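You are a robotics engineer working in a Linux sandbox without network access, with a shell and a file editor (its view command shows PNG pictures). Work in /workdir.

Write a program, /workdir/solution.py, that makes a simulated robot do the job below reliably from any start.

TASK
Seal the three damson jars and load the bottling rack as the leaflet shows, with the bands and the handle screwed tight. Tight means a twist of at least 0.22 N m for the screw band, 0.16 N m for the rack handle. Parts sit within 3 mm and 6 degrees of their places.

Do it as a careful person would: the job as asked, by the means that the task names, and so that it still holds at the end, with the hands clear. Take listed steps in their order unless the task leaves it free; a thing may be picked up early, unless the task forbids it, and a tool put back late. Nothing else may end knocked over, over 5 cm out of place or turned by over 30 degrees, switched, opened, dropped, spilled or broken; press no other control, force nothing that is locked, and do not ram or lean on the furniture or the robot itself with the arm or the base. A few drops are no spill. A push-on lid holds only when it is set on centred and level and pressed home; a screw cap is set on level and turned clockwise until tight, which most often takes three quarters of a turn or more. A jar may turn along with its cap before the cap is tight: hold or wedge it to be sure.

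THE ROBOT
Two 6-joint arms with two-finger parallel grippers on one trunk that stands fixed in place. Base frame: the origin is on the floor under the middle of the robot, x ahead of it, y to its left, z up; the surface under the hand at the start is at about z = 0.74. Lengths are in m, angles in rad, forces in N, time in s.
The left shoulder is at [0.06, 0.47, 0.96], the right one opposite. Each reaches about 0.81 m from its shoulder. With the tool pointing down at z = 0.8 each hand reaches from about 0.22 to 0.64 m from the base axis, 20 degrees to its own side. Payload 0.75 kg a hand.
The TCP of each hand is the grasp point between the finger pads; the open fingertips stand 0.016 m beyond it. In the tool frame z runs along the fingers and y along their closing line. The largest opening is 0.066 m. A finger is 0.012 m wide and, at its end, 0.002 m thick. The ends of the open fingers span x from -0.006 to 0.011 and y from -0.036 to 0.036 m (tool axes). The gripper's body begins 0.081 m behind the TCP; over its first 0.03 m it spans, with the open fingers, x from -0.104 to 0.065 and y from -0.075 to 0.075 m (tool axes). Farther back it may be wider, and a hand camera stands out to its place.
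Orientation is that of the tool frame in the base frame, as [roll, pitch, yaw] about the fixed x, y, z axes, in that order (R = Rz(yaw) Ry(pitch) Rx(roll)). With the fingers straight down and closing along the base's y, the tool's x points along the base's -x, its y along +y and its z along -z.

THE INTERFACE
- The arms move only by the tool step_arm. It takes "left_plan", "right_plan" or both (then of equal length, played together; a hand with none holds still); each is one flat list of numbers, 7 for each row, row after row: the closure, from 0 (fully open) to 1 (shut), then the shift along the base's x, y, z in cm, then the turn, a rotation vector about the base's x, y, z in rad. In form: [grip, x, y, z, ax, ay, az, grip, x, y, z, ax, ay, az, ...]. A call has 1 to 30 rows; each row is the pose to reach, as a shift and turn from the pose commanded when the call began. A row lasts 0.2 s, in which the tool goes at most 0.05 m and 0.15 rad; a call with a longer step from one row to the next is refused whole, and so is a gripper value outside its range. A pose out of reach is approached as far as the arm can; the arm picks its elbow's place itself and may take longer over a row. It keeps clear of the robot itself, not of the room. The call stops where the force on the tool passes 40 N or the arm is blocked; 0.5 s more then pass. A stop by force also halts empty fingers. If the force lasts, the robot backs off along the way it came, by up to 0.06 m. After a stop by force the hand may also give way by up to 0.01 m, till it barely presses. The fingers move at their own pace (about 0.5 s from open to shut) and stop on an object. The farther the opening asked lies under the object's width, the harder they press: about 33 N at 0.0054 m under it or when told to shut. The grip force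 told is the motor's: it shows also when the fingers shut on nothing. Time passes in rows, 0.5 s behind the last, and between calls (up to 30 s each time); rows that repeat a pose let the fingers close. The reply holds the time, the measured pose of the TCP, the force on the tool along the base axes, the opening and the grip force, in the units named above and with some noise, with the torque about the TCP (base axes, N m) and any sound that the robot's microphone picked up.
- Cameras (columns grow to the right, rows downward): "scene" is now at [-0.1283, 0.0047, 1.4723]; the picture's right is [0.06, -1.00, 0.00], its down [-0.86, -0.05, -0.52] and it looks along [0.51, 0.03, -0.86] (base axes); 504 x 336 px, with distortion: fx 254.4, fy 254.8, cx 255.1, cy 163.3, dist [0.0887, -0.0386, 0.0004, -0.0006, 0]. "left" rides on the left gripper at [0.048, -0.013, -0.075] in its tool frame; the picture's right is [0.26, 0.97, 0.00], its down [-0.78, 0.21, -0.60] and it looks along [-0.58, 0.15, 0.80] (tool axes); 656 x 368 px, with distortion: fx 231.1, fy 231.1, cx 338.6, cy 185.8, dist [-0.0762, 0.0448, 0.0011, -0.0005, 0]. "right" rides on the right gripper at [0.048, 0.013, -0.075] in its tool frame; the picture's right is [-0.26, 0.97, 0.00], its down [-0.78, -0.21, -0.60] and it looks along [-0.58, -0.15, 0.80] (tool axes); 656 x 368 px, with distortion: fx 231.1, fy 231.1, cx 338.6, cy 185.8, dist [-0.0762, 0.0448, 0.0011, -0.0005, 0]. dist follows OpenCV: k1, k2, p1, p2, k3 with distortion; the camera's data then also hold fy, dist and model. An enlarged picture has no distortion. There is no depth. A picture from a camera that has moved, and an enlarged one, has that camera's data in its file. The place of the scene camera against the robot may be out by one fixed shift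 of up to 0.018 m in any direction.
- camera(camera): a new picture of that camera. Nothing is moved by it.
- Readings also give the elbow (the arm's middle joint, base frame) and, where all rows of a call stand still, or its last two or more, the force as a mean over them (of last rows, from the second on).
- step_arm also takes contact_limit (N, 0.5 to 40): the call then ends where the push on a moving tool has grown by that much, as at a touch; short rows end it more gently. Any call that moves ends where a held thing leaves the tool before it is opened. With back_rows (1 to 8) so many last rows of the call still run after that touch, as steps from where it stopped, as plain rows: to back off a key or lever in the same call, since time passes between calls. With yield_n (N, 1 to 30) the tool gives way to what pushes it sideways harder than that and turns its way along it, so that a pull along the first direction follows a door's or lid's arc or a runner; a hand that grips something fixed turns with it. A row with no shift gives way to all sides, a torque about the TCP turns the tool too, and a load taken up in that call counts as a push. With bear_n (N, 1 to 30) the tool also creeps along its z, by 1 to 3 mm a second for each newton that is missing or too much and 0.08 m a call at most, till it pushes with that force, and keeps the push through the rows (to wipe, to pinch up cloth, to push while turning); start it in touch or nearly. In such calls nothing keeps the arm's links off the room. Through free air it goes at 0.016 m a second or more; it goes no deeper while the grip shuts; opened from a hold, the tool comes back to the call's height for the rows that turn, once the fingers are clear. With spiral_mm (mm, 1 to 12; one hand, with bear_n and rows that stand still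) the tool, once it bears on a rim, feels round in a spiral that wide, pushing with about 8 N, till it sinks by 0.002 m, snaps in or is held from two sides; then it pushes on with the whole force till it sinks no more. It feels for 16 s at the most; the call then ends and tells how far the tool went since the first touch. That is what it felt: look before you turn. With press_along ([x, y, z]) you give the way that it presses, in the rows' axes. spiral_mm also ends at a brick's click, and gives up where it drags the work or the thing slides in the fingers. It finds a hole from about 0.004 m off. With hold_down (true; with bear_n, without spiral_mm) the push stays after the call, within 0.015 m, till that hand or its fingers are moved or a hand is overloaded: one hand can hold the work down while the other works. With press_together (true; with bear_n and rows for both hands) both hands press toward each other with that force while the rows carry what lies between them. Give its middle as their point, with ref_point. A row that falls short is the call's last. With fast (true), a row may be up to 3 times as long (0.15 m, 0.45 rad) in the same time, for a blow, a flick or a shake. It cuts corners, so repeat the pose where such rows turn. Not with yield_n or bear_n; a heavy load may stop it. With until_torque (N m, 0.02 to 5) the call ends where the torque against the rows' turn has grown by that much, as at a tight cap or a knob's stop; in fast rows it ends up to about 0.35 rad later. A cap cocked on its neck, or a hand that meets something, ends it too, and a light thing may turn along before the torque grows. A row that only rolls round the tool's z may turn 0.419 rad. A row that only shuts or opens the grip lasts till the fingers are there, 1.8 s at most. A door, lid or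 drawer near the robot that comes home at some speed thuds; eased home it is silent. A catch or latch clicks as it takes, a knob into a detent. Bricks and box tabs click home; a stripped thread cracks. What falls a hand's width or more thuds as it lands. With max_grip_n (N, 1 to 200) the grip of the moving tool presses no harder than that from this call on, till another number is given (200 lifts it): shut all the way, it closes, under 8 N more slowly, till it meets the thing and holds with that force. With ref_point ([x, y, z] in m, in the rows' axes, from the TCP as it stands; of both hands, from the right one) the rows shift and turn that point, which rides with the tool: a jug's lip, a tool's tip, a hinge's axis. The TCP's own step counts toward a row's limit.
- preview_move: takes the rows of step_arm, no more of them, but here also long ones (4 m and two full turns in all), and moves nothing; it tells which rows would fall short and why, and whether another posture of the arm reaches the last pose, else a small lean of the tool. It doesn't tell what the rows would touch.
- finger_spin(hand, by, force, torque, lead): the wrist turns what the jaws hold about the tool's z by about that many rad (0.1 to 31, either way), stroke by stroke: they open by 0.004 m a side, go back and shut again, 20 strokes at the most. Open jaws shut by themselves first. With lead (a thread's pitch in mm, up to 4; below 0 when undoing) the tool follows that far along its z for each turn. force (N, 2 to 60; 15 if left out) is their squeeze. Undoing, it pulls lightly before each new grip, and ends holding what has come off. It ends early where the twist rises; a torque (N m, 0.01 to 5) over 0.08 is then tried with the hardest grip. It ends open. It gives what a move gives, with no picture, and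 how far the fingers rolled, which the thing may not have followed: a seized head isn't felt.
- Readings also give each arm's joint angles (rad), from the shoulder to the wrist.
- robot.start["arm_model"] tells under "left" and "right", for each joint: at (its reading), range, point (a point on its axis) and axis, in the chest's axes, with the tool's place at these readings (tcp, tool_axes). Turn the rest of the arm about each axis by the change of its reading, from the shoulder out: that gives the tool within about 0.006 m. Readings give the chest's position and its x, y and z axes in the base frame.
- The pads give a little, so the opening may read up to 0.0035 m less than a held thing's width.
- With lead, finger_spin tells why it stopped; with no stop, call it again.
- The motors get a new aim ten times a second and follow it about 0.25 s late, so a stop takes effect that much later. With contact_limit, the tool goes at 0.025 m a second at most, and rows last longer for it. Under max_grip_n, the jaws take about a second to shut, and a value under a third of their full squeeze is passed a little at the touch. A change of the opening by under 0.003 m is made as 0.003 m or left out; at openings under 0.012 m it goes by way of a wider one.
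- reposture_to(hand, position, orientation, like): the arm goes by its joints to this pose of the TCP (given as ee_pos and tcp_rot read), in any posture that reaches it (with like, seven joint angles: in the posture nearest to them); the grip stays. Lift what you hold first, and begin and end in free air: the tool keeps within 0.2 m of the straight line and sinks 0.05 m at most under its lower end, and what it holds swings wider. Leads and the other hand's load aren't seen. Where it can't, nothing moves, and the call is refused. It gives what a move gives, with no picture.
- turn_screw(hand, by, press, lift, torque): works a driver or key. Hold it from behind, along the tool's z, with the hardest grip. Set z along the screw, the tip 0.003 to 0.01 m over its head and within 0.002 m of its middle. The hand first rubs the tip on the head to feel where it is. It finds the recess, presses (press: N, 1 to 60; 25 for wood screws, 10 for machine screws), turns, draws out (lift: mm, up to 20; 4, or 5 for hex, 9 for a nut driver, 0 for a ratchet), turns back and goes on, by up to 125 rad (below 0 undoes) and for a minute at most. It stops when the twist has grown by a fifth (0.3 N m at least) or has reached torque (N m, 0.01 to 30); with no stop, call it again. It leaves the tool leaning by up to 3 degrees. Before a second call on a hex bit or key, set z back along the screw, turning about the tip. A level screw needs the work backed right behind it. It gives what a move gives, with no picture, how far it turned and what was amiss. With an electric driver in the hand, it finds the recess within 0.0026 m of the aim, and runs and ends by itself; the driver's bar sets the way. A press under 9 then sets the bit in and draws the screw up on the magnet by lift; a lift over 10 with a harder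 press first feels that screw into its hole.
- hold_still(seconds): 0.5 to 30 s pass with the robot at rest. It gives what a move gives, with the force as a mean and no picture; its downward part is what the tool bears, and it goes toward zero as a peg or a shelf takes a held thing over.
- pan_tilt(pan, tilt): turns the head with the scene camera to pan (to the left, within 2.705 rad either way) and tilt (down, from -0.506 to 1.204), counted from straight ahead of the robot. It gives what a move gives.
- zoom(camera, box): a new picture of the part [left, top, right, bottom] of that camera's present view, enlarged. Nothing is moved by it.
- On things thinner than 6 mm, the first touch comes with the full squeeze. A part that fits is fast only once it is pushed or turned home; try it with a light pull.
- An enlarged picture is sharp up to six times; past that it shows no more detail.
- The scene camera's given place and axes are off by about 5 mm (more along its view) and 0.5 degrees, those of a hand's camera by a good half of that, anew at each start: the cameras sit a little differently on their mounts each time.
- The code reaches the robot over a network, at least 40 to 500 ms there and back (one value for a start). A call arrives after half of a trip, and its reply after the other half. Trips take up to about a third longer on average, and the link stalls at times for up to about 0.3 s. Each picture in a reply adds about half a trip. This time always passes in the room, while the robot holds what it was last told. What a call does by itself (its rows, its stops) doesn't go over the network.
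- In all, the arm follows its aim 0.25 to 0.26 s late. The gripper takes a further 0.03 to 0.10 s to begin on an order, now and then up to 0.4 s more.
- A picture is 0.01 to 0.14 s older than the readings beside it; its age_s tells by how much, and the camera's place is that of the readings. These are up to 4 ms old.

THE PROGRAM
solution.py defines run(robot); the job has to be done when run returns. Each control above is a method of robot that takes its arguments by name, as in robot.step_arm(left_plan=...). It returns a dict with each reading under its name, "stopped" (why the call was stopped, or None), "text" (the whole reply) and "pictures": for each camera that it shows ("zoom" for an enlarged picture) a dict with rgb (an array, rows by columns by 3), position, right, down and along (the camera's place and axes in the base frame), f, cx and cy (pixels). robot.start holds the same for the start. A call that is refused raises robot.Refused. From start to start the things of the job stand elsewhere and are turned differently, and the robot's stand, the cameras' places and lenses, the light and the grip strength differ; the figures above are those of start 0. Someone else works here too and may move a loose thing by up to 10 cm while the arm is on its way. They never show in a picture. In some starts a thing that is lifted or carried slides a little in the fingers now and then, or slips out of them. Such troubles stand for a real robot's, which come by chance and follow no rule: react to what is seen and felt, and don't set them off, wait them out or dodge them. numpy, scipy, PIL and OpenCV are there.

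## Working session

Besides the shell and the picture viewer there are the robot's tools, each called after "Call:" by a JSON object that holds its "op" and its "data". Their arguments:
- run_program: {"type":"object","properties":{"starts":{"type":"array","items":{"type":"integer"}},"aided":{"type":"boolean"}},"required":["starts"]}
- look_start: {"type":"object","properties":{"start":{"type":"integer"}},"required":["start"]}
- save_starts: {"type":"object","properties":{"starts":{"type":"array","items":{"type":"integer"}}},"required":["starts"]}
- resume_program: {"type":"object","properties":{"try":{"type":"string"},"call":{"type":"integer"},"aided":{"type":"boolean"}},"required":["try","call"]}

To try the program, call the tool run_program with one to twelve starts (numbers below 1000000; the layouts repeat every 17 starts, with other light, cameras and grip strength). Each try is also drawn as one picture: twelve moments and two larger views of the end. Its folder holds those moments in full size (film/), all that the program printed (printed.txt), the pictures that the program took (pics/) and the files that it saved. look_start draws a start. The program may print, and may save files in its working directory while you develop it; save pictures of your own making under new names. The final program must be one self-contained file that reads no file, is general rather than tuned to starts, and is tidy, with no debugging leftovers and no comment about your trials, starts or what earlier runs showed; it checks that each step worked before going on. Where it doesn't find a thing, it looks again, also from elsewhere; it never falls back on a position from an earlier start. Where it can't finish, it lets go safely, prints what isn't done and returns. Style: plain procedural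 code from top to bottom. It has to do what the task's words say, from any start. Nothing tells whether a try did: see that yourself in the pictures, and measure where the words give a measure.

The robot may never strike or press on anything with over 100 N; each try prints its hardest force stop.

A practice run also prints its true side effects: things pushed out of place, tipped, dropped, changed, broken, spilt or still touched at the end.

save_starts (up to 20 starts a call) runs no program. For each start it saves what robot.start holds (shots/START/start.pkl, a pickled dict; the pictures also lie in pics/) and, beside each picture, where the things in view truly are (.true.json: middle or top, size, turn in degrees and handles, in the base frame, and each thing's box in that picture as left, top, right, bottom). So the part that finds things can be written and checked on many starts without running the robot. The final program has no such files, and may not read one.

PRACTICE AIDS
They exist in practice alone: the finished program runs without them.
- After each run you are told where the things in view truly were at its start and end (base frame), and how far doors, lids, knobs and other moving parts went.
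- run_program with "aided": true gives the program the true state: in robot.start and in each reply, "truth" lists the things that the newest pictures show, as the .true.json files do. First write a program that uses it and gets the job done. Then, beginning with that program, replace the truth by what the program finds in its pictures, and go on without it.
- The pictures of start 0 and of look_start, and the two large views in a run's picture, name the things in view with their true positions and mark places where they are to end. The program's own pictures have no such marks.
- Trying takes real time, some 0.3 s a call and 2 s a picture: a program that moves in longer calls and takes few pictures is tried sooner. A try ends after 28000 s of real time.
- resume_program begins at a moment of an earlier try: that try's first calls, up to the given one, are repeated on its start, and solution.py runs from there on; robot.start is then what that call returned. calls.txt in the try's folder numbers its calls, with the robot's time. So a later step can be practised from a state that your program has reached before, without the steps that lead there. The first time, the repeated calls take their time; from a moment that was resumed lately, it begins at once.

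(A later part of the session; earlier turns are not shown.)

Call:
{"op": "run_program", "data": {"starts": [220,221,222,223,224,225,226,234]}}

```text
start 220: the program ran to its end; ended at 2615 s after 1309 calls; force stops 0; side effects: none; picture: runs/049_start220/film.png
truly, at the start (base frame, m): bottling rack middle [0.35, 0.09, 0.757], turned -90.0 degrees; damson jar middle [0.525, 0.278, 0.786], turned 63.0 degrees; rubber ring middle [0.392, -0.124, 0.759], turned -89.0 degrees; glass lid middle [0.28, -0.108, 0.745], turned -146.0 degrees; damson jar middle [0.367, 0.288, 0.786], turned 24.0 degrees; rubber ring middle [0.393, -0.209, 0.759], turned -89.0 degrees; glass lid middle [0.606, -0.269, 0.745], turned 53.0 degrees; damson jar middle [0.22, 0.385, 0.786], turned -65.0 degrees; rubber ring middle [0.395, -0.294, 0.759], turned -89.0 degrees; glass lid middle [0.299, -0.235, 0.745], turned 115.0 degrees; bottling thermometer middle [0.24, -0.112, 0.752], turned 43.0 degrees; screw band middle [0.309, 0.459, 0.751], turned 170.0 degrees; screw band middle [0.551, 0.397, 0.751], turned 1.0 degrees; screw band middle [0.51, 0.565, 0.751], turned 45.0 degrees; rack handle middle [0.57, 0.087, 0.764], turned 2.0 degrees; ring rest middle [0.393, -0.209, 0.749], turned -89.0 degrees
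truly, at the end (base frame, m): bottling rack middle [0.337, 0.072, 0.757], turned -98.0 degrees; damson jar middle [0.401, 0.063, 0.79], turned -59.0 degrees; rubber ring middle [0.297, 0.022, 0.829], turned -168.0 degrees; glass lid middle [0.269, 0.237, 0.832], turned -31.0 degrees; damson jar middle [0.269, 0.238, 0.786], turned 116.0 degrees; rubber ring middle [0.401, 0.063, 0.829], turned -67.0 degrees; glass lid middle [0.401, 0.063, 0.836], turned 47.0 degrees; damson jar middle [0.297, 0.022, 0.79], turned -123.0 degrees; rubber ring middle [0.269, 0.238, 0.825], turned 161.0 degrees; glass lid middle [0.297, 0.021, 0.836], turned -141.0 degrees; bottling thermometer middle [0.24, -0.112, 0.753], turned 43.0 degrees; screw band middle [0.401, 0.063, 0.831], turned 51.0 degrees; screw band middle [0.297, 0.022, 0.831], turned 163.0 degrees; screw band middle [0.269, 0.238, 0.827], turned -63.0 degrees; rack handle middle [0.57, 0.087, 0.764], turned 2.0 degrees; ring rest middle [0.393, -0.209, 0.749], turned -89.0 degrees
Trying again: the left arm was stopped: stopped in row 4 (left hand): the held thing left the tool; the commanded pose is now the measured one.
Trying again: the left arm was stopped: stopped in row 5 (left hand): the held thing left the tool; the commanded pose is now the measured one.
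Trying again: the band is not where it was.
Trying again: the band has not stayed where it was put.
Trying again: no band is found.
Trying again: no band is found.
Trying again: no band is found.
Trying again: no band is found.
Trying again: no band is found.
Trying again: no band is found.
Giving up: no band is found. Not done: band, handle, thermometer.

start 221: the program ran to its end; ended at 2975 s after 1374 calls; force stops 0; side effects: none; picture: runs/049_start221/film.png
truly, at the start (base frame, m): bottling rack middle [0.381, 0.033, 0.757], turned -87.0 degrees; damson jar middle [0.3, 0.225, 0.786], turned -71.0 degrees; rubber ring middle [0.44, -0.219, 0.759], turned -88.0 degrees; glass lid middle [0.327, -0.197, 0.745], turned 22.0 degrees; damson jar middle [0.549, -0.091, 0.786], turned -31.0 degrees; rubber ring middle [0.444, -0.304, 0.759], turned -88.0 degrees; glass lid middle [0.308, -0.326, 0.745], turned -114.0 degrees; damson jar middle [0.463, 0.206, 0.786], turned 41.0 degrees; rubber ring middle [0.446, -0.389, 0.759], turned -88.0 degrees; glass lid middle [0.637, -0.36, 0.745], turned 142.0 degrees; bottling thermometer middle [0.285, -0.191, 0.757], turned 74.0 degrees; screw band middle [0.449, 0.353, 0.751], turned -97.0 degrees; screw band middle [0.578, 0.274, 0.751], turned 77.0 degrees; screw band middle [0.578, 0.089, 0.751], turned -175.0 degrees; rack handle middle [0.362, -0.271, 0.756], turned 177.0 degrees; ring rest middle [0.443, -0.304, 0.749], turned -88.0 degrees
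truly, at the end (base frame, m): bottling rack middle [0.378, 0.035, 0.757], turned -87.0 degrees; damson jar middle [0.343, 0.091, 0.79], turned -74.0 degrees; rubber ring middle [0.348, -0.024, 0.829], turned -109.0 degrees; glass lid middle [0.386, 0.014, 0.806], turned -70.0 degrees; damson jar middle [0.349, -0.024, 0.79], turned -1.0 degrees; rubber ring middle [0.343, 0.091, 0.829], turned 24.0 degrees; glass lid middle [0.349, -0.024, 0.836], turned 120.0 degrees; damson jar middle [0.427, 0.031, 0.793], turned 107.0 degrees; rubber ring middle [0.392, 0.016, 0.804], turned 46.0 degrees; glass lid middle [0.342, 0.092, 0.836], turned -166.0 degrees; bottling thermometer middle [0.348, -0.317, 0.753], turned -138.0 degrees; screw band middle [0.343, 0.091, 0.831], turned -153.0 degrees; screw band middle [0.349, -0.024, 0.831], turned -84.0 degrees; screw band middle [0.391, 0.015, 0.805], turned 95.0 degrees; rack handle middle [0.476, -0.12, 0.756], turned 91.0 degrees; ring rest middle [0.443, -0.304, 0.749], turned -88.0 degrees
Trying again: the left arm was stopped: stopped in row 8 (left hand): the held thing left the tool; the commanded pose is now the measured one.
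Trying again: the band is not where it was.
Trying again: no band is found.
Trying again: no band is found.
Trying again: no band is found.
Trying again: no band is found.
Trying again: no band is found.
Trying again: no band is found.
Trying again: no band is found.
Trying again: no band is found.
Giving up: the band is not where it was. Not done: band, handle, thermometer.

start 222: the program ran to its end; ended at 2268 s after 1163 calls; force stops 0; side effects: none; picture: runs/049_start222/film.png
truly, at the start (base frame, m): bottling rack middle [0.444, -0.022, 0.757], turned -94.0 degrees; damson jar middle [0.405, 0.176, 0.786], turned -22.0 degrees; rubber ring middle [0.461, -0.271, 0.759], turned -80.0 degrees; glass lid middle [0.365, -0.521, 0.745], turned 113.0 degrees; damson jar middle [0.618, -0.049, 0.786], turned 34.0 degrees; rubber ring middle [0.475, -0.355, 0.759], turned -81.0 degrees; glass lid middle [0.32, -0.217, 0.745], turned 130.0 degrees; damson jar middle [0.504, 0.227, 0.786], turned -133.0 degrees; rubber ring middle [0.491, -0.437, 0.759], turned -77.0 degrees; glass lid middle [0.326, -0.366, 0.745], turned 92.0 degrees; bottling thermometer middle [0.374, -0.377, 0.752], turned -57.0 degrees; screw band middle [0.301, 0.446, 0.751], turned -70.0 degrees; screw band middle [0.374, 0.282, 0.751], turned 77.0 degrees; screw band middle [0.606, 0.241, 0.751], turned 137.0 degrees; rack handle middle [0.57, -0.43, 0.756], turned 35.0 degrees; ring rest middle [0.475, -0.355, 0.749], turned -80.0 degrees
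truly, at the end (base frame, m): bottling rack middle [0.443, -0.022, 0.757], turned -94.0 degrees; damson jar middle [0.509, -0.027, 0.79], turned -124.0 degrees; glass lid middle [0.413, 0.037, 0.836], turned -64.0 degrees; damson jar middle [0.406, -0.076, 0.79], turned 60.0 degrees; glass lid middle [0.406, -0.076, 0.836], turned 20.0 degrees; damson jar middle [0.414, 0.037, 0.79], turned -147.0 degrees; glass lid middle [0.509, -0.027, 0.836], turned -12.0 degrees; bottling thermometer middle [0.443, -0.021, 0.859], turned 123.0 degrees; screw band middle [0.414, 0.037, 0.831], turned 16.0 degrees; screw band middle [0.509, -0.027, 0.831], turned -146.0 degrees; screw band middle [0.406, -0.076, 0.831], turned -41.0 degrees; rack handle middle [0.443, -0.022, 0.828], turned 120.0 degrees; ring rest middle [0.475, -0.355, 0.749], turned -80.0 degrees; peg block middle [0.576, -0.286, 0.775], turned -80.0 degrees
Trying again: the jar is not seen in its place.
The rack is loaded. Twists felt (N m): handle 0.37, band 0.43, band 0.49, band 0.44.

start 223: the program ran to its end; ended at 2441 s after 1183 calls; force stops 0; side effects: none; picture: runs/049_start223/film.png
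truly, at the start (base frame, m): bottling rack middle [0.42, 0.093, 0.757], turned 69.0 degrees; damson jar middle [0.42, 0.501, 0.786], turned -88.0 degrees; rubber ring middle [0.498, -0.141, 0.759], turned -90.0 degrees; glass lid middle [0.403, -0.407, 0.745], turned -18.0 degrees; damson jar middle [0.613, 0.006, 0.786], turned 137.0 degrees; rubber ring middle [0.498, -0.226, 0.759], turned -90.0 degrees; glass lid middle [0.356, -0.185, 0.745], turned 112.0 degrees; damson jar middle [0.402, 0.323, 0.786], turned 2.0 degrees; rubber ring middle [0.498, -0.311, 0.759], turned -90.0 degrees; glass lid middle [0.69, -0.333, 0.745], turned 59.0 degrees; bottling thermometer middle [0.403, -0.117, 0.789], turned 177.0 degrees; screw band middle [0.326, 0.439, 0.751], turned -93.0 degrees; screw band middle [0.669, 0.386, 0.751], turned -111.0 degrees; screw band middle [0.542, 0.313, 0.751], turned -23.0 degrees; rack handle middle [0.431, -0.152, 0.756], turned -28.0 degrees; ring rest middle [0.498, -0.226, 0.749], turned -90.0 degrees
truly, at the end (base frame, m): bottling rack middle [0.418, 0.093, 0.757], turned 69.0 degrees; damson jar middle [0.357, 0.117, 0.79], turned -120.0 degrees; rubber ring middle [0.47, 0.135, 0.829], turned -110.0 degrees; glass lid middle [0.47, 0.136, 0.836], turned -14.0 degrees; damson jar middle [0.47, 0.135, 0.79], turned 84.0 degrees; rubber ring middle [0.428, 0.03, 0.829], turned -116.0 degrees; glass lid middle [0.428, 0.03, 0.836], turned 178.0 degrees; damson jar middle [0.428, 0.029, 0.79], turned 66.0 degrees; rubber ring middle [0.357, 0.117, 0.829], turned 38.0 degrees; glass lid middle [0.357, 0.117, 0.836], turned 147.0 degrees; bottling thermometer middle [0.419, 0.093, 0.859], turned 78.0 degrees; screw band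 middle [0.357, 0.117, 0.831], turned 141.0 degrees; screw band middle [0.428, 0.029, 0.831], turned 95.0 degrees; screw band middle [0.47, 0.135, 0.831], turned -172.0 degrees; rack handle middle [0.418, 0.093, 0.828], turned -165.0 degrees; ring rest middle [0.499, -0.227, 0.749], turned -90.0 degrees
The rack is loaded. Twists felt (N m): handle 0.37, band 0.42, band 0.46, band 0.53.

start 224: the program ran to its end; ended at 2253 s after 1157 calls; force stops 0; side effects: none; picture: runs/049_start224/film.png
truly, at the start (base frame, m): bottling rack middle [0.497, 0.093, 0.757], turned -91.0 degrees; damson jar middle [0.426, 0.261, 0.786], turned 64.0 degrees; rubber ring middle [0.499, -0.113, 0.759], turned -81.0 degrees; glass lid middle [0.414, -0.112, 0.745], turned -163.0 degrees; damson jar middle [0.616, 0.269, 0.786], turned 88.0 degrees; rubber ring middle [0.513, -0.197, 0.759], turned -81.0 degrees; glass lid middle [0.372, -0.206, 0.745], turned 165.0 degrees; damson jar middle [0.541, 0.559, 0.786], turned -156.0 degrees; rubber ring middle [0.525, -0.283, 0.759], turned -86.0 degrees; glass lid middle [0.359, -0.293, 0.745], turned -27.0 degrees; bottling thermometer middle [0.556, 0.085, 0.793], turned -138.0 degrees; screw band middle [0.394, 0.515, 0.751], turned 92.0 degrees; screw band middle [0.695, 0.484, 0.751], turned 11.0 degrees; screw band middle [0.373, 0.393, 0.751], turned -65.0 degrees; rack handle middle [0.438, -0.334, 0.756], turned 19.0 degrees; ring rest middle [0.513, -0.197, 0.749], turned -81.0 degrees
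truly, at the end (base frame, m): bottling rack middle [0.49, 0.098, 0.757], turned -93.0 degrees; damson jar middle [0.556, 0.094, 0.79], turned 127.0 degrees; glass lid middle [0.556, 0.094, 0.836], turned -159.0 degrees; damson jar middle [0.455, 0.042, 0.79], turned 36.0 degrees; glass lid middle [0.455, 0.042, 0.836], turned 36.0 degrees; damson jar middle [0.46, 0.156, 0.79], turned 148.0 degrees; glass lid middle [0.459, 0.156, 0.836], turned -173.0 degrees; bottling thermometer middle [0.49, 0.098, 0.859], turned 23.0 degrees; screw band middle [0.46, 0.156, 0.831], turned 32.0 degrees; screw band middle [0.556, 0.094, 0.831], turned -138.0 degrees; screw band middle [0.455, 0.042, 0.831], turned -123.0 degrees; rack handle middle [0.49, 0.098, 0.828], turned -121.0 degrees
Trying again: the jar is not where it was.
The rack is loaded. Twists felt (N m): handle 0.37, band 0.53, band 0.55, band 0.50.

start 225: the program ran to its end; ended at 2039 s after 964 calls; force stops 0; side effects: none; picture: runs/049_start225/film.png
truly, at the start (base frame, m): bottling rack middle [0.309, 0.125, 0.757], turned -89.0 degrees; damson jar middle [0.234, 0.395, 0.786], turned -18.0 degrees; rubber ring middle [0.357, -0.051, 0.759], turned -92.0 degrees; glass lid middle [0.467, 0.032, 0.745], turned -79.0 degrees; damson jar middle [0.535, 0.279, 0.786], turned -166.0 degrees; rubber ring middle [0.354, -0.136, 0.759], turned -92.0 degrees; glass lid middle [0.26, -0.182, 0.745], turned 77.0 degrees; damson jar middle [0.502, 0.438, 0.786], turned 82.0 degrees; rubber ring middle [0.351, -0.221, 0.759], turned -92.0 degrees; glass lid middle [0.342, -0.349, 0.745], turned 8.0 degrees; bottling thermometer middle [0.513, 0.081, 0.753], turned 36.0 degrees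; screw band middle [0.423, 0.336, 0.751], turned 137.0 degrees; screw band middle [0.357, 0.501, 0.751], turned -81.0 degrees; screw band middle [0.315, 0.623, 0.751], turned 89.0 degrees; rack handle middle [0.325, -0.165, 0.764], turned 34.0 degrees; ring rest middle [0.354, -0.136, 0.749], turned -92.0 degrees
truly, at the end (base frame, m): bottling rack middle [0.306, 0.124, 0.757], turned -89.0 degrees; damson jar middle [0.274, 0.181, 0.79], turned -48.0 degrees; rubber ring middle [0.371, 0.125, 0.829], turned -84.0 degrees; glass lid middle [0.371, 0.125, 0.836], turned -95.0 degrees; damson jar middle [0.371, 0.126, 0.79], turned 151.0 degrees; rubber ring middle [0.274, 0.068, 0.829], turned -162.0 degrees; glass lid middle [0.274, 0.181, 0.836], turned -1.0 degrees; damson jar middle [0.274, 0.068, 0.79], turned -3.0 degrees; rubber ring middle [0.274, 0.181, 0.829], turned -154.0 degrees; glass lid middle [0.273, 0.068, 0.836], turned 132.0 degrees; bottling thermometer middle [0.307, 0.124, 0.859], turned 9.0 degrees; screw band middle [0.274, 0.068, 0.831], turned -29.0 degrees; screw band middle [0.371, 0.126, 0.831], turned 125.0 degrees; screw band middle [0.274, 0.181, 0.831], turned -97.0 degrees; rack handle middle [0.306, 0.124, 0.828], turned 133.0 degrees
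Trying again: the lid is not where it was.
The rack is loaded. Twists felt (N m): handle 0.37, band 0.42, band 0.50, band 0.47.

start 226: the program ran to its end; ended at 2106 s after 1108 calls; force stops 0; side effects: none; picture: runs/049_start226/film.png
truly, at the start (base frame, m): bottling rack middle [0.38, 0.111, 0.757], turned 3.0 degrees; damson jar middle [0.324, 0.297, 0.786], turned -104.0 degrees; rubber ring middle [0.451, -0.161, 0.759], turned -82.0 degrees; glass lid middle [0.581, 0.18, 0.745], turned 84.0 degrees; damson jar middle [0.548, 0.062, 0.786], turned 120.0 degrees; rubber ring middle [0.526, -0.232, 0.763], turned -2.0 degrees; glass lid middle [0.306, -0.091, 0.745], turned 70.0 degrees; damson jar middle [0.45, 0.516, 0.786], turned -170.0 degrees; rubber ring middle [0.474, -0.329, 0.759], turned -82.0 degrees; glass lid middle [0.338, -0.34, 0.745], turned -70.0 degrees; bottling thermometer middle [0.537, -0.176, 0.752], turned -16.0 degrees; screw band middle [0.543, 0.27, 0.751], turned 93.0 degrees; screw band middle [0.355, 0.417, 0.751], turned -2.0 degrees; screw band middle [0.464, 0.374, 0.751], turned -82.0 degrees; rack handle middle [0.542, -0.06, 0.756], turned -85.0 degrees; ring rest middle [0.462, -0.245, 0.749], turned -82.0 degrees
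truly, at the end (base frame, m): bottling rack middle [0.38, 0.112, 0.757], turned 2.0 degrees; damson jar middle [0.379, 0.178, 0.79], turned -116.0 degrees; glass lid middle [0.38, 0.178, 0.836], turned 57.0 degrees; damson jar middle [0.438, 0.081, 0.79], turned 104.0 degrees; glass lid middle [0.437, 0.081, 0.836], turned 98.0 degrees; damson jar middle [0.325, 0.078, 0.79], turned 129.0 degrees; glass lid middle [0.326, 0.078, 0.836], turned -143.0 degrees; bottling thermometer middle [0.38, 0.112, 0.859], turned -74.0 degrees; screw band middle [0.325, 0.078, 0.831], turned -33.0 degrees; screw band middle [0.438, 0.081, 0.831], turned -33.0 degrees; screw band middle [0.379, 0.178, 0.831], turned 135.0 degrees; rack handle middle [0.38, 0.112, 0.828], turned -103.0 degrees; ring rest middle [0.462, -0.245, 0.749], turned -82.0 degrees
Trying again: the band is not where it was.
The rack is loaded. Twists felt (N m): handle 0.37, band 0.46, band 0.44, band 0.52.

start 234: the program ran to its end; ended at 1960 s after 1007 calls; force stops 0; side effects: none; picture: runs/049_start234/film.png
truly, at the start (base frame, m): bottling rack middle [0.385, -0.037, 0.757], turned -109.0 degrees; damson jar middle [0.454, 0.173, 0.786], turned -43.0 degrees; rubber ring middle [0.484, -0.277, 0.759], turned -102.0 degrees; glass lid middle [0.73, -0.419, 0.745], turned -94.0 degrees; damson jar middle [0.493, 0.368, 0.786], turned 145.0 degrees; rubber ring middle [0.419, -0.324, 0.765], turned -80.0 degrees; glass lid middle [0.691, -0.328, 0.745], turned -54.0 degrees; damson jar middle [0.405, 0.289, 0.786], turned 91.0 degrees; rubber ring middle [0.449, -0.443, 0.759], turned -102.0 degrees; glass lid middle [0.305, -0.231, 0.745], turned -32.0 degrees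; bottling thermometer middle [0.414, -0.284, 0.752], turned 63.0 degrees; screw band middle [0.637, 0.089, 0.751], turned 45.0 degrees; screw band middle [0.353, 0.194, 0.751], turned 34.0 degrees; screw band middle [0.596, -0.002, 0.751], turned 84.0 degrees; rack handle middle [0.611, -0.113, 0.756], turned -178.0 degrees; ring rest middle [0.467, -0.36, 0.749], turned -102.0 degrees
truly, at the end (base frame, m): bottling rack middle [0.383, -0.041, 0.757], turned -110.0 degrees; damson jar middle [0.371, 0.023, 0.79], turned -48.0 degrees; rubber ring middle [0.445, -0.062, 0.829], turned -120.0 degrees; glass lid middle [0.371, 0.023, 0.836], turned -57.0 degrees; damson jar middle [0.445, -0.062, 0.79], turned 178.0 degrees; glass lid middle [0.445, -0.062, 0.836], turned -68.0 degrees; damson jar middle [0.334, -0.082, 0.79], turned 129.0 degrees; glass lid middle [0.334, -0.083, 0.836], turned -22.0 degrees; bottling thermometer middle [0.383, -0.04, 0.859], turned -177.0 degrees; screw band middle [0.445, -0.062, 0.831], turned -92.0 degrees; screw band middle [0.334, -0.082, 0.831], turned -5.0 degrees; screw band middle [0.371, 0.023, 0.831], turned -61.0 degrees; rack handle middle [0.383, -0.041, 0.828], turned 95.0 degrees; ring rest middle [0.467, -0.36, 0.749], turned -102.0 degrees; peg block middle [0.585, -0.3, 0.775], turned -90.0 degrees
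Trying again: the thermometer cannot be reached.
The rack is loaded. Twists felt (N m): handle 0.38, band 0.55, band 0.43, band 0.48.
```

View /workdir/runs/049_start220/film.png

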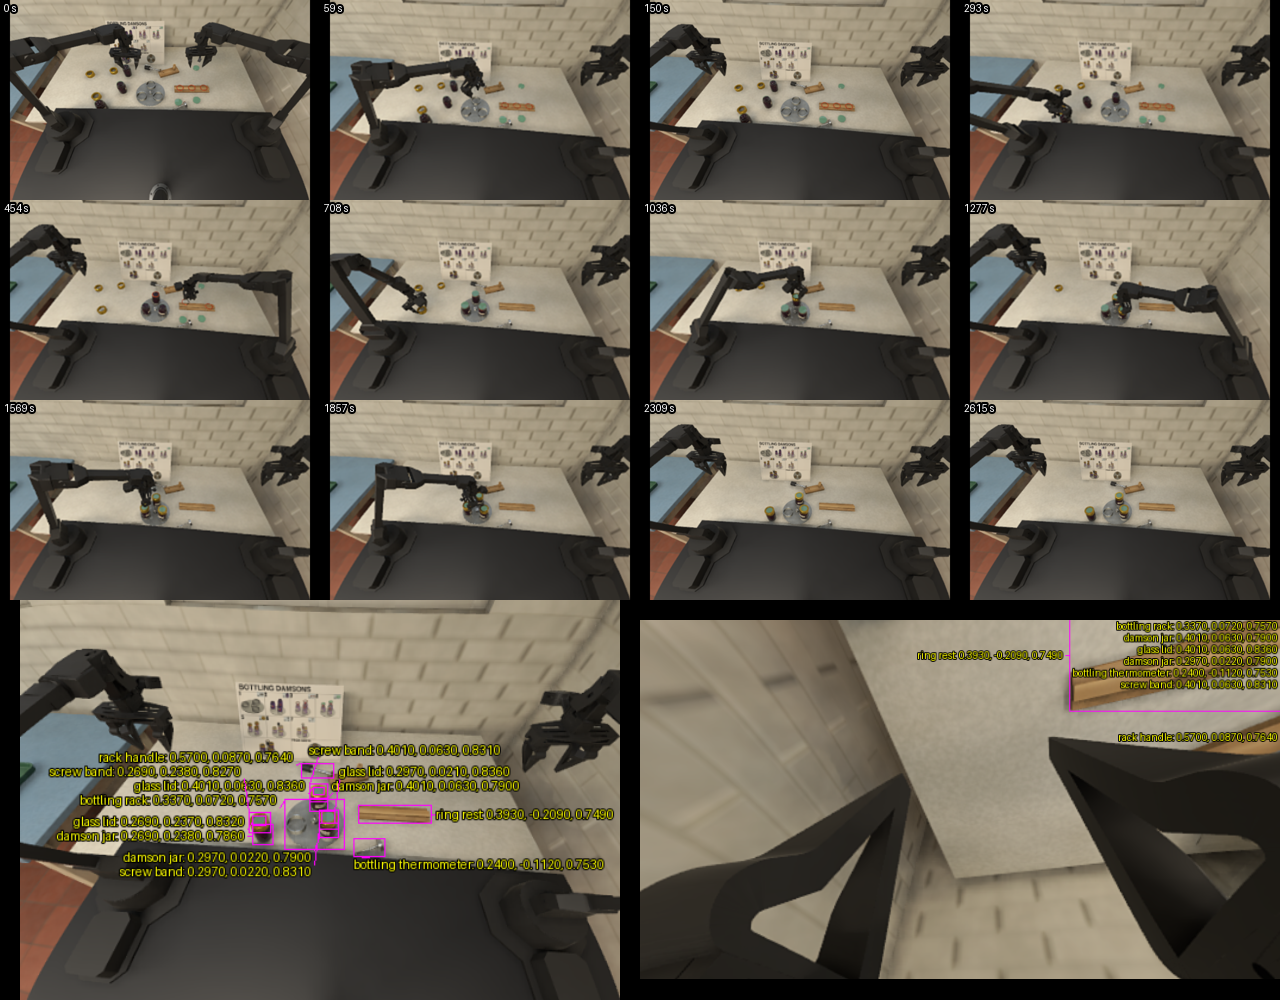

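View /workdir/runs/049_start221/film.png

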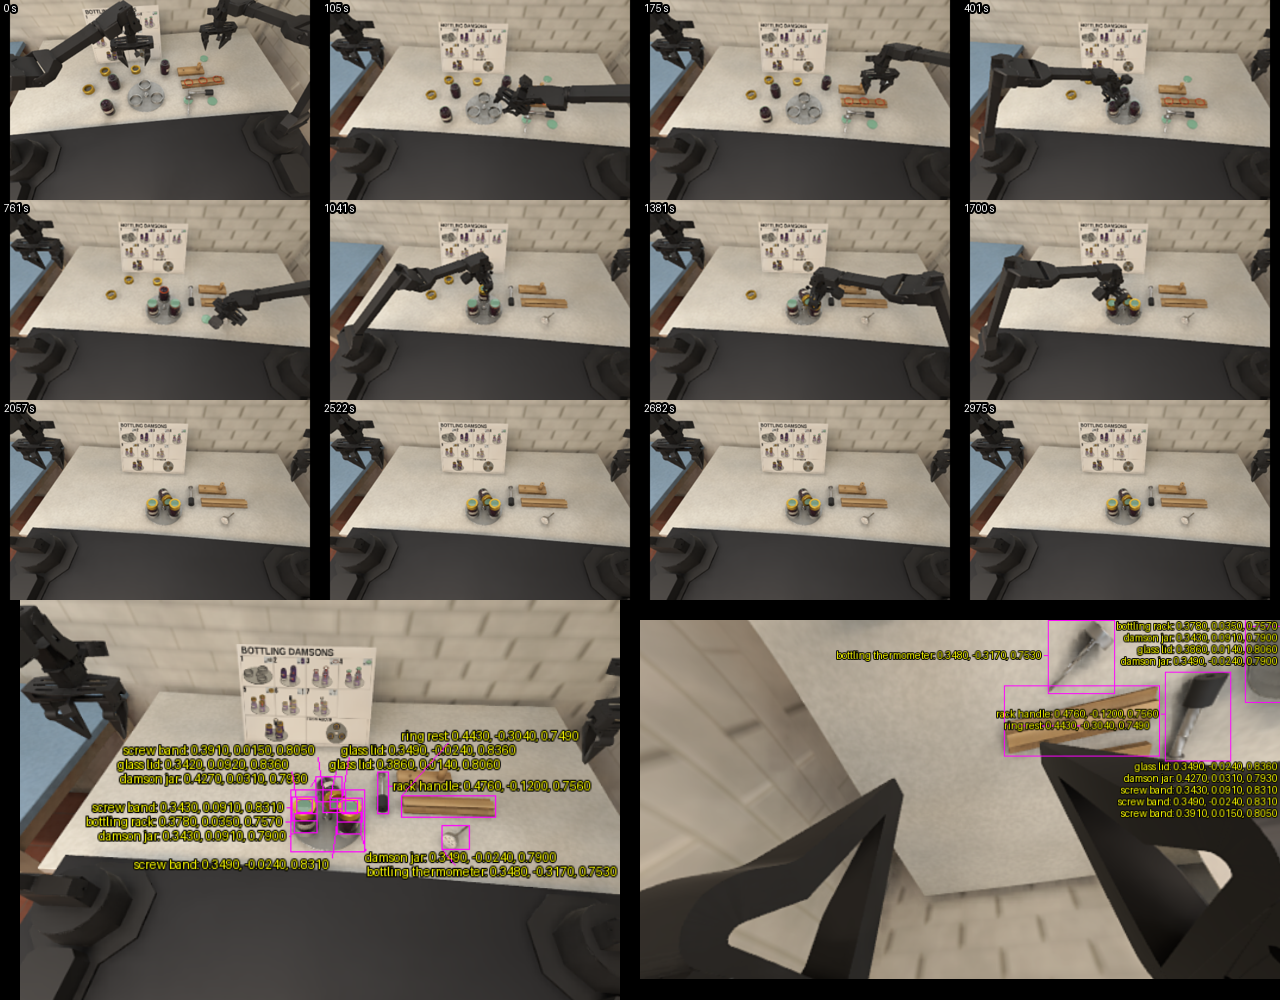

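```bash
cd /workdir; ls runs/049_start220 runs/049_start221; head -5 runs/049_start220/calls.txt; cat src/j_steps.py
```

```text
runs/049_start220:
calls.txt
film
film.png
pics
printed.txt
solution.py

runs/049_start221:
calls.txt
film
film.png
pics
printed.txt
solution.py
1 0.9 s reposture_to
2 1.8 s reposture_to
3 3.1 s pan_tilt
4 6.6 s step_arm
5 10.8 s step_arm


# ---------------------------------------------------------------- putting parts in their places

# How far (m) a part may be off its seat's middle and still go in.
PLAY = {"jar": 0.002, "lid": 0.001, "band": 0.0012, "handle": 0.0006, "thermometer": 0.0015}
# How far (m) it is aimed towards the shoulder, from where the way down is widest.
INWARD = {"lid": 0.0005, "band": 0.00075, "handle": 0.0004}
# Where it is tried, one after the other, in units of that play.
TRIES = [np.zeros(3)] * 2 + [r * heading(a) for r, n in ((1.1, 4), (2.0, 8)) for a in np.arange(n) * 2 * np.pi / n]
JIGGLES = [np.zeros(3)] + [0.0025 * heading(a) for a in np.arange(7) * 4 * np.pi / 7]


def foot_of(place):
    """Points round a place in the rack, whose picture shows enough of the rack to locate it."""
    p, R = WORLD["rack"]["pose"]
    return p + R @ PLACES[place] + lattice([-40, 40], [-40, 40], [0, 26])


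def see_seat(view, kind, place):
    """Locate the rack and then, more exactly, the part that one of this kind goes on; tells whether it is found."""
    base, by_rack = base_of(kind, place), see_rack(view)
    if base is WORLD["rack"]:
        return by_rack
    if by_rack:
        return refit(view, base, 0.003, [0.0015, 0.0015, 0.0006] + [0.004] * 3, 0.0007) or kind in FLAT
    return refit(view, base, 0.008, [0.004, 0.004, 0.001] + [0.004] * 3, 0.0007)


def look_over(hand, place, tool, rises, close=False):
    """Hold the part over its seat, by one of the rises, and see both; gives the tool pose that seats it."""
    part = ARM[hand]["held"]
    kind, base = part["kind"], base_of(part["kind"], place)
    rim, foot = seat_of(kind, place)[0] + DEPTH[kind] * UP, foot_of(place)
    for look in ((rises, base, rim, 0.018 if close else 0.05), (rises + 0.04, WORLD["rack"], foot.mean(0), 0.1)):
        look_from(hand, tool, *look)
        view = check_grip(hand, np.vstack([foot, rim + lattice([-35, 35], [-35, 35], 0)]))
        if see_seat(view, kind, place):
            break
    else:
        raise RuntimeError(f"the {base['kind']} is not where it was")
    if close:
        rim = seat_of(kind, place)[0] + DEPTH[kind] * UP
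        ends = np.array([rim, part["pose"][0]])[:, None] + lattice([-18, 18], [-18, 18], [-14, 10])
        view = hand_view(hand, ends.reshape(-1, 3))
        refit(view, base, 0.0, [0.001, 0.001, 0.0002, 0.0005, 0.0005, 0.002], 0.0005)
        see_foot(view)
    tool = tool_for(hand, seat_of(kind, place), tool, [part] + stack(place))
    if tool is None:
        raise RuntimeError(f"the {kind} cannot be put in as it lies in the fingers")
    return tool


def lower(hand, tool, seat):
    """Lower the held part into its seat; tells whether it has got down.

    It passes the rim by the shoulder alone, whose scatter does not take it off its way. A band that is over the lid may
    still catch on the ring, and is jiggled past it.
    """
    arm, kind = ARM[hand], ARM[hand]["held"]["kind"]
    foot, rim, slack = arm["held"]["grip"][0], DEPTH[kind], [PLAY[kind] / 3, PLAY[kind] / 3, 0.002, 0.02]
    tool = shifted(tool, INWARD.get(kind, 0.0) * unit((SHOULDER[hand] - tool[0]) * [1, 1, 0]))
    travel(hand, reachable(hand, shifted(tool, (rim + 0.009) * UP)))
    way = jacobian(hand, arm["q"], foot)[:3, 1]
    settle(hand, shifted(tool, rim * UP + 0.005 * way / way[2]), foot, slack, 24, way / way[2])
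    passed = rim - (0.005 if kind == "band" else 0.002)
    over, stalls = height_over(hand, seat) - passed, 0
    while over > 0 and stalls < 2:
        depth = min(over + 0.002, 0.0045 if stalls else 0.009)
        drive(hand, [arm["q"] - np.eye(6)[1] * share * depth / way[2] for share in (0.4, 0.7, 1)], free=False)
        before, over = over, height_over(hand, seat) - passed
        stalls += before - over < 0.7 * depth
    for offset in [] if over > 0 else JIGGLES if kind == "band" else JIGGLES[:1]:
        glide(hand, shifted(tool, offset - 0.002 * UP), 0.004, free=False)
        if height_over(hand, seat) < (0.012 if kind == "jar" else 0.003):
            return True
    return False


def in_place(part, place):
    """Whether a part is level and down in its seat, where the seat itself centres it; beside it, it is farther off."""
    off, beside = part["pose"][0] - seat_of(part["kind"], place)[0], 0.012 if part["kind"] in LONG else 0.007
    return norm(off[:2]) < beside and off[2] < 0.0035 and angle(part["pose"][1][:, 2], UP) < 0.09


def hold_over_lip(hand, tool, place):
    """A ring is let go just over its jar's lip, since the finger inside it cannot follow it down."""
    lip = base_of("ring", place)["pose"][0][2] + HEIGHT["jar"]
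    tool = shifted(tool, (lip + 0.0007 - TABLE - headroom(carried(tool, tool_spheres(hand)))) * UP)
    glide(hand, shifted(tool, 0.006 * UP))
    settle(hand, tool, ARM[hand]["held"]["grip"][0], [0.0003, 0.0003, 0.0015, 0.02], 12)


def see_leaning(view, band, place):
    """Find a band that leans far over to one side of its seat; tells whether it is found."""
    seat, shifts = seat_of("band", place), lattice(*3 * [np.linspace(-8, 8, 9)])
    poses = [moved(seat, seat[0] - 0.07 * UP, np.r_[0.006 * UP, 0.38 * heading(a)]) for a in np.arange(24) * np.pi / 12]
    matches = [best_shift([view], "band", pose, shifts, 0.002, covers_of(band)) for pose in poses]
    band["pose"] = max(matches, key=lambda match: match[0])[1]
    return refit(view, band, 0.004, [0.003] * 3 + [0.08] * 3, 0.001, 0.15)


def sits(hand, part, place):
    """Look whether a part that was let go sits level and centred in its place."""
    kind = part["kind"]
    part["pose"] = seat = seat_of(kind, place)
    top = seat[0] + HEIGHT[kind] * UP
    if in_sight(hand, ARM[hand]["q"], kind, seat, top) < 0.75:
        look_from(hand, tool_pose(hand), (0.0, 0.025), part, top)
    view = hand_view(hand, np.vstack([surroundings(kind, seat, 0.015), foot_of(place)]))
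    see_rack(view)
    part["pose"], sway = seat_of(kind, place), 0.005 if kind == "jar" else 0.08
    seen = refit(view, part, 0.003 if kind == "jar" else 0.007, [0.003] * 3 + [sway] * 3, 0.001, 0.3 * (kind in FLAT))
    if not (seen or kind == "band" and see_leaning(view, part, place)):
        raise RuntimeError(f"the {kind} is not seen in its place")
    return in_place(part, place)


def centre_ring(ring, place):
    """Push a ring that hangs on its jar's lip to the middle, between the jaws, so that it drops; gives the hand."""
    jar, off = base_of("ring", place), unit((ring["pose"][0] - seat_of("ring", place)[0]) * [1, 1, 0])
    choices, spheres = [], hand_spheres(MAX_OPENING)
    for hand, grip, spin in itertools.product(SIDE, grips("jar"), spins(jar["pose"])):
        grip = dict(grip, pose=shifted(grip["pose"], -0.009 * grip["pose"][1][:, 2]))
        tool = tool_at(jar["pose"], grip, spin)
        cost = stance_cost(hand, tool, spheres, [ring] + stack(place)) + abs(grip["lean"]) - 8 * abs(tool[1][:, 1] @ off)
        choices.append((cost, hand, grip, tool))
    cost, hand, grip, tool = min(choices, key=lambda choice: choice[0])
    if cost == np.inf:
        raise no_room("the ring cannot be centred")
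    park(OTHER[hand])
    set_jaws(hand, MAX_OPENING)
    travel(hand, reachable(hand, shifted(tool, 0.035 * way_out(tool))))
    before = jar["pose"][0]
    see_rack(hand_view(hand, foot_of(place)))
    if close_in(hand, shifted(tool, jar["pose"][0] - before), grip["pad"]) < 5:
        set_jaws(hand, 0.05, 10)
    let_go(hand, MAX_OPENING)
    return hand


def straighten(band, place):
    """Take a jar that has stuck leaning in its cup by its band, raise it off the rim and stand it up; gives the hand."""
    seat, skip, choices = seat_of("band", place), [band] + stack(place), []
    for hand, grip, spin in itertools.product(SIDE, grips("band"), spins(band["pose"])):
        tool = tool_at(band["pose"], grip, spin)
        cost = sum(stance_cost(hand, pose, hand_spheres(MAX_OPENING), skip) for pose in (tool, facing(seat, grip, tool)))
        choices.append((cost + grip["cost"] + 2 * abs(grip["lean"]) + mishaps("band", hand, grip), hand, grip, tool))
    cost, hand, grip, tool = min(choices, key=lambda choice: choice[0])
    if cost == np.inf:
        raise no_room("the leaning jar cannot be taken")
    tool = grasp(hand, band, grip, tool, 200)
    standing, lean = facing(seat, grip, tool), band["pose"][1][:, 2] * [1, 1, 0]
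    for pose, offset in ((tool, 0.012 * UP), (standing, 0.008 * UP + 0.006 * lean), (standing, -0.005 * UP)):
        glide(hand, shifted(pose, offset), 0.003, push=press(-WEIGHT["jar"]), free=False)
    let_go(hand, grip["opening"])
    WORLD["mishaps"].pop()
    return hand


def accept(hand, part, place):
    """Note a part as done if it sits in its place, or can be made to."""
    mend = centre_ring if part["kind"] == "ring" else straighten if (part["kind"], place) in WORLD["wrenched"] else None
    for attempt in range(5 if mend else 1):
        hand = mend(part, place) if attempt else hand
        if sits(hand, part, place):
            part.update(place=place, done=True)
            return True
    return False


def put_in(hand, place):
    """Put the held part in its place, let go and check it."""
    part = ARM[hand]["held"]
    kind = part["kind"]
    tool = stance(hand, seat_of(kind, place), part["hold"], [part] + stack(place), DEPTH[kind] + 0.015)
    if BASE[kind] == "rack":
        tool = look_over(hand, place, tool, np.array([0.11, 0.13]) - SEAT[kind])
    for offset in TRIES:
        rises = DEPTH[kind] + np.array([0.01, 0.02] if kind in LONG else [0.018, 0.035, 0.055])
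        tool = look_over(hand, place, tool, rises, kind in LONG)
        if kind == "ring":
            hold_over_lip(hand, tool, place)
            break
        if lower(hand, shifted(tool, PLAY[kind] * offset), seat_of(kind, place)):
            if kind == "jar" or check_grip(hand, needed=False) and in_place(part, place):
                break
        glide(hand, shifted(tool, (DEPTH[kind] + 0.008) * UP), 0.004, free=False)
    else:
        raise RuntimeError(f"the {kind} does not go into its place")
    let_go(hand, part["hold"]["opening"])
    if not accept(hand, part, place):
        raise RuntimeError(f"the {kind} does not sit right")


def shows(view, kind, place):
    """Whether the head's view has this kind's colour, if it has one, in a place; a lid shows by hiding its ring."""
    if kind == "lid":
        return not shows(view, "ring", place)
    others = [other for other in others_than(*stack(place)) if other[0] == kind]
    inside = silhouette(view, [(kind, seat_of(kind, place))]) & ~view["mask"] & ~silhouette(view, others)
    return kind not in colours(view) or colours(view)[kind][inside].sum() > 0.12 * inside.sum()


def adopt(view, kind):
    """Have a close look at the places that are thought to be empty, but may hold a missing part of this kind."""
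    for place in open_places(kind):
        if missing(kind) and shows(view, kind, place):
            part = {"kind": kind, "pose": seat_of(kind, place)}
            WORLD["parts"].append(part)
            top = part["pose"][0] + HEIGHT[kind] * UP
            choices = [(hand, q) for hand in SIDE for q in viewpoints(hand, top, 0.17, 0.115)]
            hand, q = min(choices, key=lambda choice: posture_cost(choice[1]))
            park(OTHER[hand])
            travel(hand, q)
            try:
                accept(hand, part, place)
            except RuntimeError:
                forget(part)
                back_off()


# ---------------------------------------------------------------- screwing tight

# The twist (N m) to stop at, the least that will do, and over how many steps its mean is taken. The readings are noisy
# and hold the wrist's friction, hence the margins over the twists that are asked for.
TIGHT = {"band": (0.42, 0.42, 1), "handle": (0.34, 0.25, 3)}
RUNNING_GRIP = {"band": 200, "handle": 14}  # N
SINKING = {"band": 0.02, "handle": 0.003}  # m: where the fingers sink farther in a stroke, they slip on a part that is home
BAND_THREAD = 14.0  # rad: more than a band is turned before it meets the lid, while its jar turns along now and then
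WRENCH_STEP = {"band": 0.04, "handle": 0.02}


def twist(reply, hand, axis):
    """The torque that the part puts up against a clockwise turn."""
    return float(np.dot(reply[hand + "_wrist_torque"], axis))


def strokes(part):
    """For each hand and grip that can turn a seated part, the tool poses of its longest stroke; the best first."""
    kind, skip, pose = part["kind"], stack(part["place"]), (part["pose"][0], EYE)
    for bend, least in ((STEADY_BEND, 7), (0.0, 4)):
        found = [(hand, grip, best_stroke(hand, pose, grip, skip, bend)) for hand in SIDE for grip in grips(kind)
                 if 0 <= grip["lean"] < 0.8 and grip["cost"] < 1]
        found = [stroke for stroke in found if len(stroke[2]) >= least]
        if found:
            return sorted(found, key=lambda one: -len(one[2]) * (1 - one[1]["lean"]) * 0.6 ** mishaps(kind, *one[:2]))
    raise no_room(f"the {kind} cannot be turned")


def run_down(part, most):
    """Turn a part on by one stroke, of most rad at the most; gives how far, and whether it has met resistance."""
    hand, grip, tools = strokes(part)[0]
    tool = grasp(hand, part, grip, tools[0], RUNNING_GRIP[part["kind"]])
    centre, turned, heights, resists = part["pose"][0], 0.0, [], False
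    for steps in np.array_split(np.arange(1, len(tools)), (len(tools) + 2) // 4):
        level = shifted(tool, (tool_pose(hand)[0] - tool[0]) * UP)
        path = [joints_for(hand, moved(level, centre, np.r_[0, 0, 0, -step * STROKE_STEP * UP])) for step in steps]
        if turned > most or resists or any(q is None for q in path):
            break
        reply, turned = drive(hand, path, press(4), free=False), steps[-1] * STROKE_STEP
        heights.append(tool_pose(hand)[0][2])
        resists = twist(reply, hand, UP) > 0.12 + 0.3 * grip["lean"] or heights[0] - heights[-1] > SINKING[part["kind"]]
    let_go(hand, grip["opening"])
    WORLD["mishaps"].pop()
    return turned, resists


def wrenched(part, tool, side, step, wedged=True):
    """The tool's pose and the part's axis after so many steps of tightening.

    A jar would turn along with its band, so it is tilted towards one of the jaws (side) till it wedges in its cup.
    """
    pivot = np.r_[part["pose"][0][:2], TABLE + 0.015]
    tilt = np.radians(min(10.5 + 0.3 * step, 15)) if wedged and part["kind"] == "band" else 0.0
    hinge = side * unit(cross(UP, rz(-0.3) @ tool[1][:, 1]))
    pose = moved(tool, pivot, np.r_[0, 0, 0, -step * WRENCH_STEP[part["kind"]] * UP])
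    return moved(pose, pivot, np.r_[0.03 * np.sin(min(tilt, 0.12)) * UP, tilt * hinge]), turn(tilt * hinge) @ UP


def wrench_stance(part):
    """The hand, grip, tool pose and side with most room for tightening; a jar is best tilted towards the rack's middle."""
    inward, skip, choices = (WORLD["rack"]["pose"][0] - part["pose"][0]) * [1, 1, 0], stack(part["place"]), []
    for hand, grip, tools in strokes(part)[:4]:
        spheres = hand_spheres(grip["width"])
        for tool, side in itertools.product(tools[1:-1], (1, -1)):
            costs = [stance_cost(hand, wrenched(part, tool, side, step)[0], spheres, skip, rise=0.005) for step in (0, 8, 16, 24)]
            toward = side * rz(-0.3) @ tool[1][:, 1] @ inward / norm(CUPS[0])
            cost = np.minimum(costs, [np.inf, 24, 12, 6]).mean()
            choices.append((cost + 2 * grip["lean"] - toward + mishaps(part["kind"], hand, grip), hand, grip, tool, side))
    cost, *best = min(choices, key=lambda choice: choice[0])
    if cost == np.inf:
        raise no_room(f"the {part['kind']} cannot be tightened")
    return best


def tighten(part):
    """Turn a part on in small steps till its twist is reached; gives the hand, and whether it was.

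    Where the hand is carried farther over than it was sent, the jar is coming out of its wedge, and the try ends.
    """
    hand, grip, tool, side = wrench_stance(part)
    (enough, least, count), twists, most = TIGHT[part["kind"]], [], 0.0
    tool = grasp(hand, part, grip, tool, 200)
    if part["kind"] == "band":
        WORLD["wrenched"].add(("band", part["place"]))
    for step in range(36):
        pose, axis = wrenched(part, tool, side, step)
        q = joints_for(hand, pose)
        if most > enough or q is None or gap(arm_spheres(hand, q, tool_spheres(hand)), stack(part["place"])) < 0:
            break
        twists.append(twist(glide(hand, pose, 0.004, push=press(8), free=False), hand, axis))
        if (tool_pose(hand)[0] - pose[0]) @ unit(axis * [1, 1, 0]) > 0.0035:
            break
        most = max(most, sum(twists[1:][-count:]) / count)
    q = joints_for(hand, wrenched(part, tool, side, max(0, len(twists) - 2), False)[0])
    glide(hand, tool if q is None else tool_pose(hand, q), 0.004, free=False)
    let_go(hand, grip["opening"])
    WORLD["mishaps"].pop()
    part["twist"] = most
    return hand, most > least


def screw(part):
    """Screw a band or the handle down and tight, and see that it is level and has gone down its thread."""
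    kind, place = part["kind"], part["place"]
    left = BAND_THREAD if kind == "band" else 40.0
    for _ in range(16):
        turned, resists = run_down(part, left)
        left -= turned
        if resists or left < 0.2:
            (hand, tight), left = tighten(part), max(left, 2.5)
            if not accept(hand, part, place):
                raise RuntimeError(f"the {kind} sits askew")
            if tight and (kind == "handle" or part["pose"][0][2] < seat_of(kind, place)[0][2] - 0.002):
                part["tight"] = True
                return
    raise RuntimeError(f"the {kind} does not get tight")
```

```bash
cd /workdir && cat tmp/pm.py; cat tmp/mont.py; cat tmp/seg.py; for s in 220 221; do echo == $s; grep -n -i "left the tool\|stopp" runs/049_start$s/calls.txt | head; tail -3 runs/049_start$s/calls.txt; ls runs/049_start$s/pics | wc -l; done
```

```text
# pm.py RUN from to : picture number -> call, time, for pictures not of the head's mosaics
import sys,glob,json,os
run=sys.argv[1]; C=[l.split() for l in open(f'/workdir/runs/{run}/calls.txt')]; C=[c for c in C if c[3] in('zoom','camera')]
P=sorted(glob.glob(f'/workdir/runs/{run}/pics/*.json'),key=lambda f:int(os.path.basename(f).split('_')[0]))
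P=[p for p in P if int(os.path.basename(p).split('_')[0])>0]; print(len(C),len(P)); out=[]
for c,p in zip(C[::-1],P[::-1]):
    n=int(os.path.basename(p).split('_')[0]); j=json.load(open(p))
    if int(sys.argv[2])<=n<=int(sys.argv[3]) and (j['position'][2]<1.4 or 'scene' in p): out.append(f"{n}(c{c[0]},{float(c[1]):.0f}s{',HEAD' if 'scene' in p else ''})")
print(' '.join(out[::-1]))
# mont.py RUN cols width id,id,...  -> tmp/a.png
import sys,glob,cv2,numpy as np
run,cols,w=sys.argv[1],int(sys.argv[2]),int(sys.argv[3]); T=[]
for i in sys.argv[4].split(','):
    f=glob.glob(f'/workdir/runs/{run}/pics/{int(i):03d}_*.png')[0]; im=cv2.imread(f); im=cv2.resize(im,(w,w*368//656),interpolation=cv2.INTER_AREA)
    cv2.putText(im,i,(4,16),0,0.55,(0,255,255),2); T.append(im)
T+=[0*T[0]]*(-len(T)%cols)
cv2.imwrite('/workdir/tmp/a.png',np.vstack([np.hstack(T[i:i+cols]) for i in range(0,len(T),cols)]))
# seg.py RUN : long runs of step_arm (>=14) and head surveys, with the picture number that follows
import sys,glob,re,os
run=sys.argv[1]; C=[l.split() for l in open(f'/workdir/runs/{run}/calls.txt')]
pics=sorted(int(os.path.basename(f).split('_')[0]) for f in glob.glob(f'/workdir/runs/{run}/pics/*.png'))
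out=[];n=0;k=0;last=None
for c in C:
    name=c[3]
    if name in('zoom','camera'):
        if n>=int(sys.argv[2]): out.append(f"{n}st@c{c[0]},{float(c[1]):.0f}s")
        if last==name and not out[-1:]==['HEAD']: out.append('HEAD')
        n=0
    elif name=='step_arm': n+=1
    elif name=='reposture_to': out.append(f'REP@c{c[0]}')
    last=name if not(last==name and False) else None
print(' '.join(out))
== 220
1307 2609.1 s step_arm
1308 2609.4 s zoom
1309 2615.3 s step_arm
884
== 221
1372 2964.1 s step_arm
1373 2970.9 s step_arm
1374 2975.1 s step_arm
1036
```

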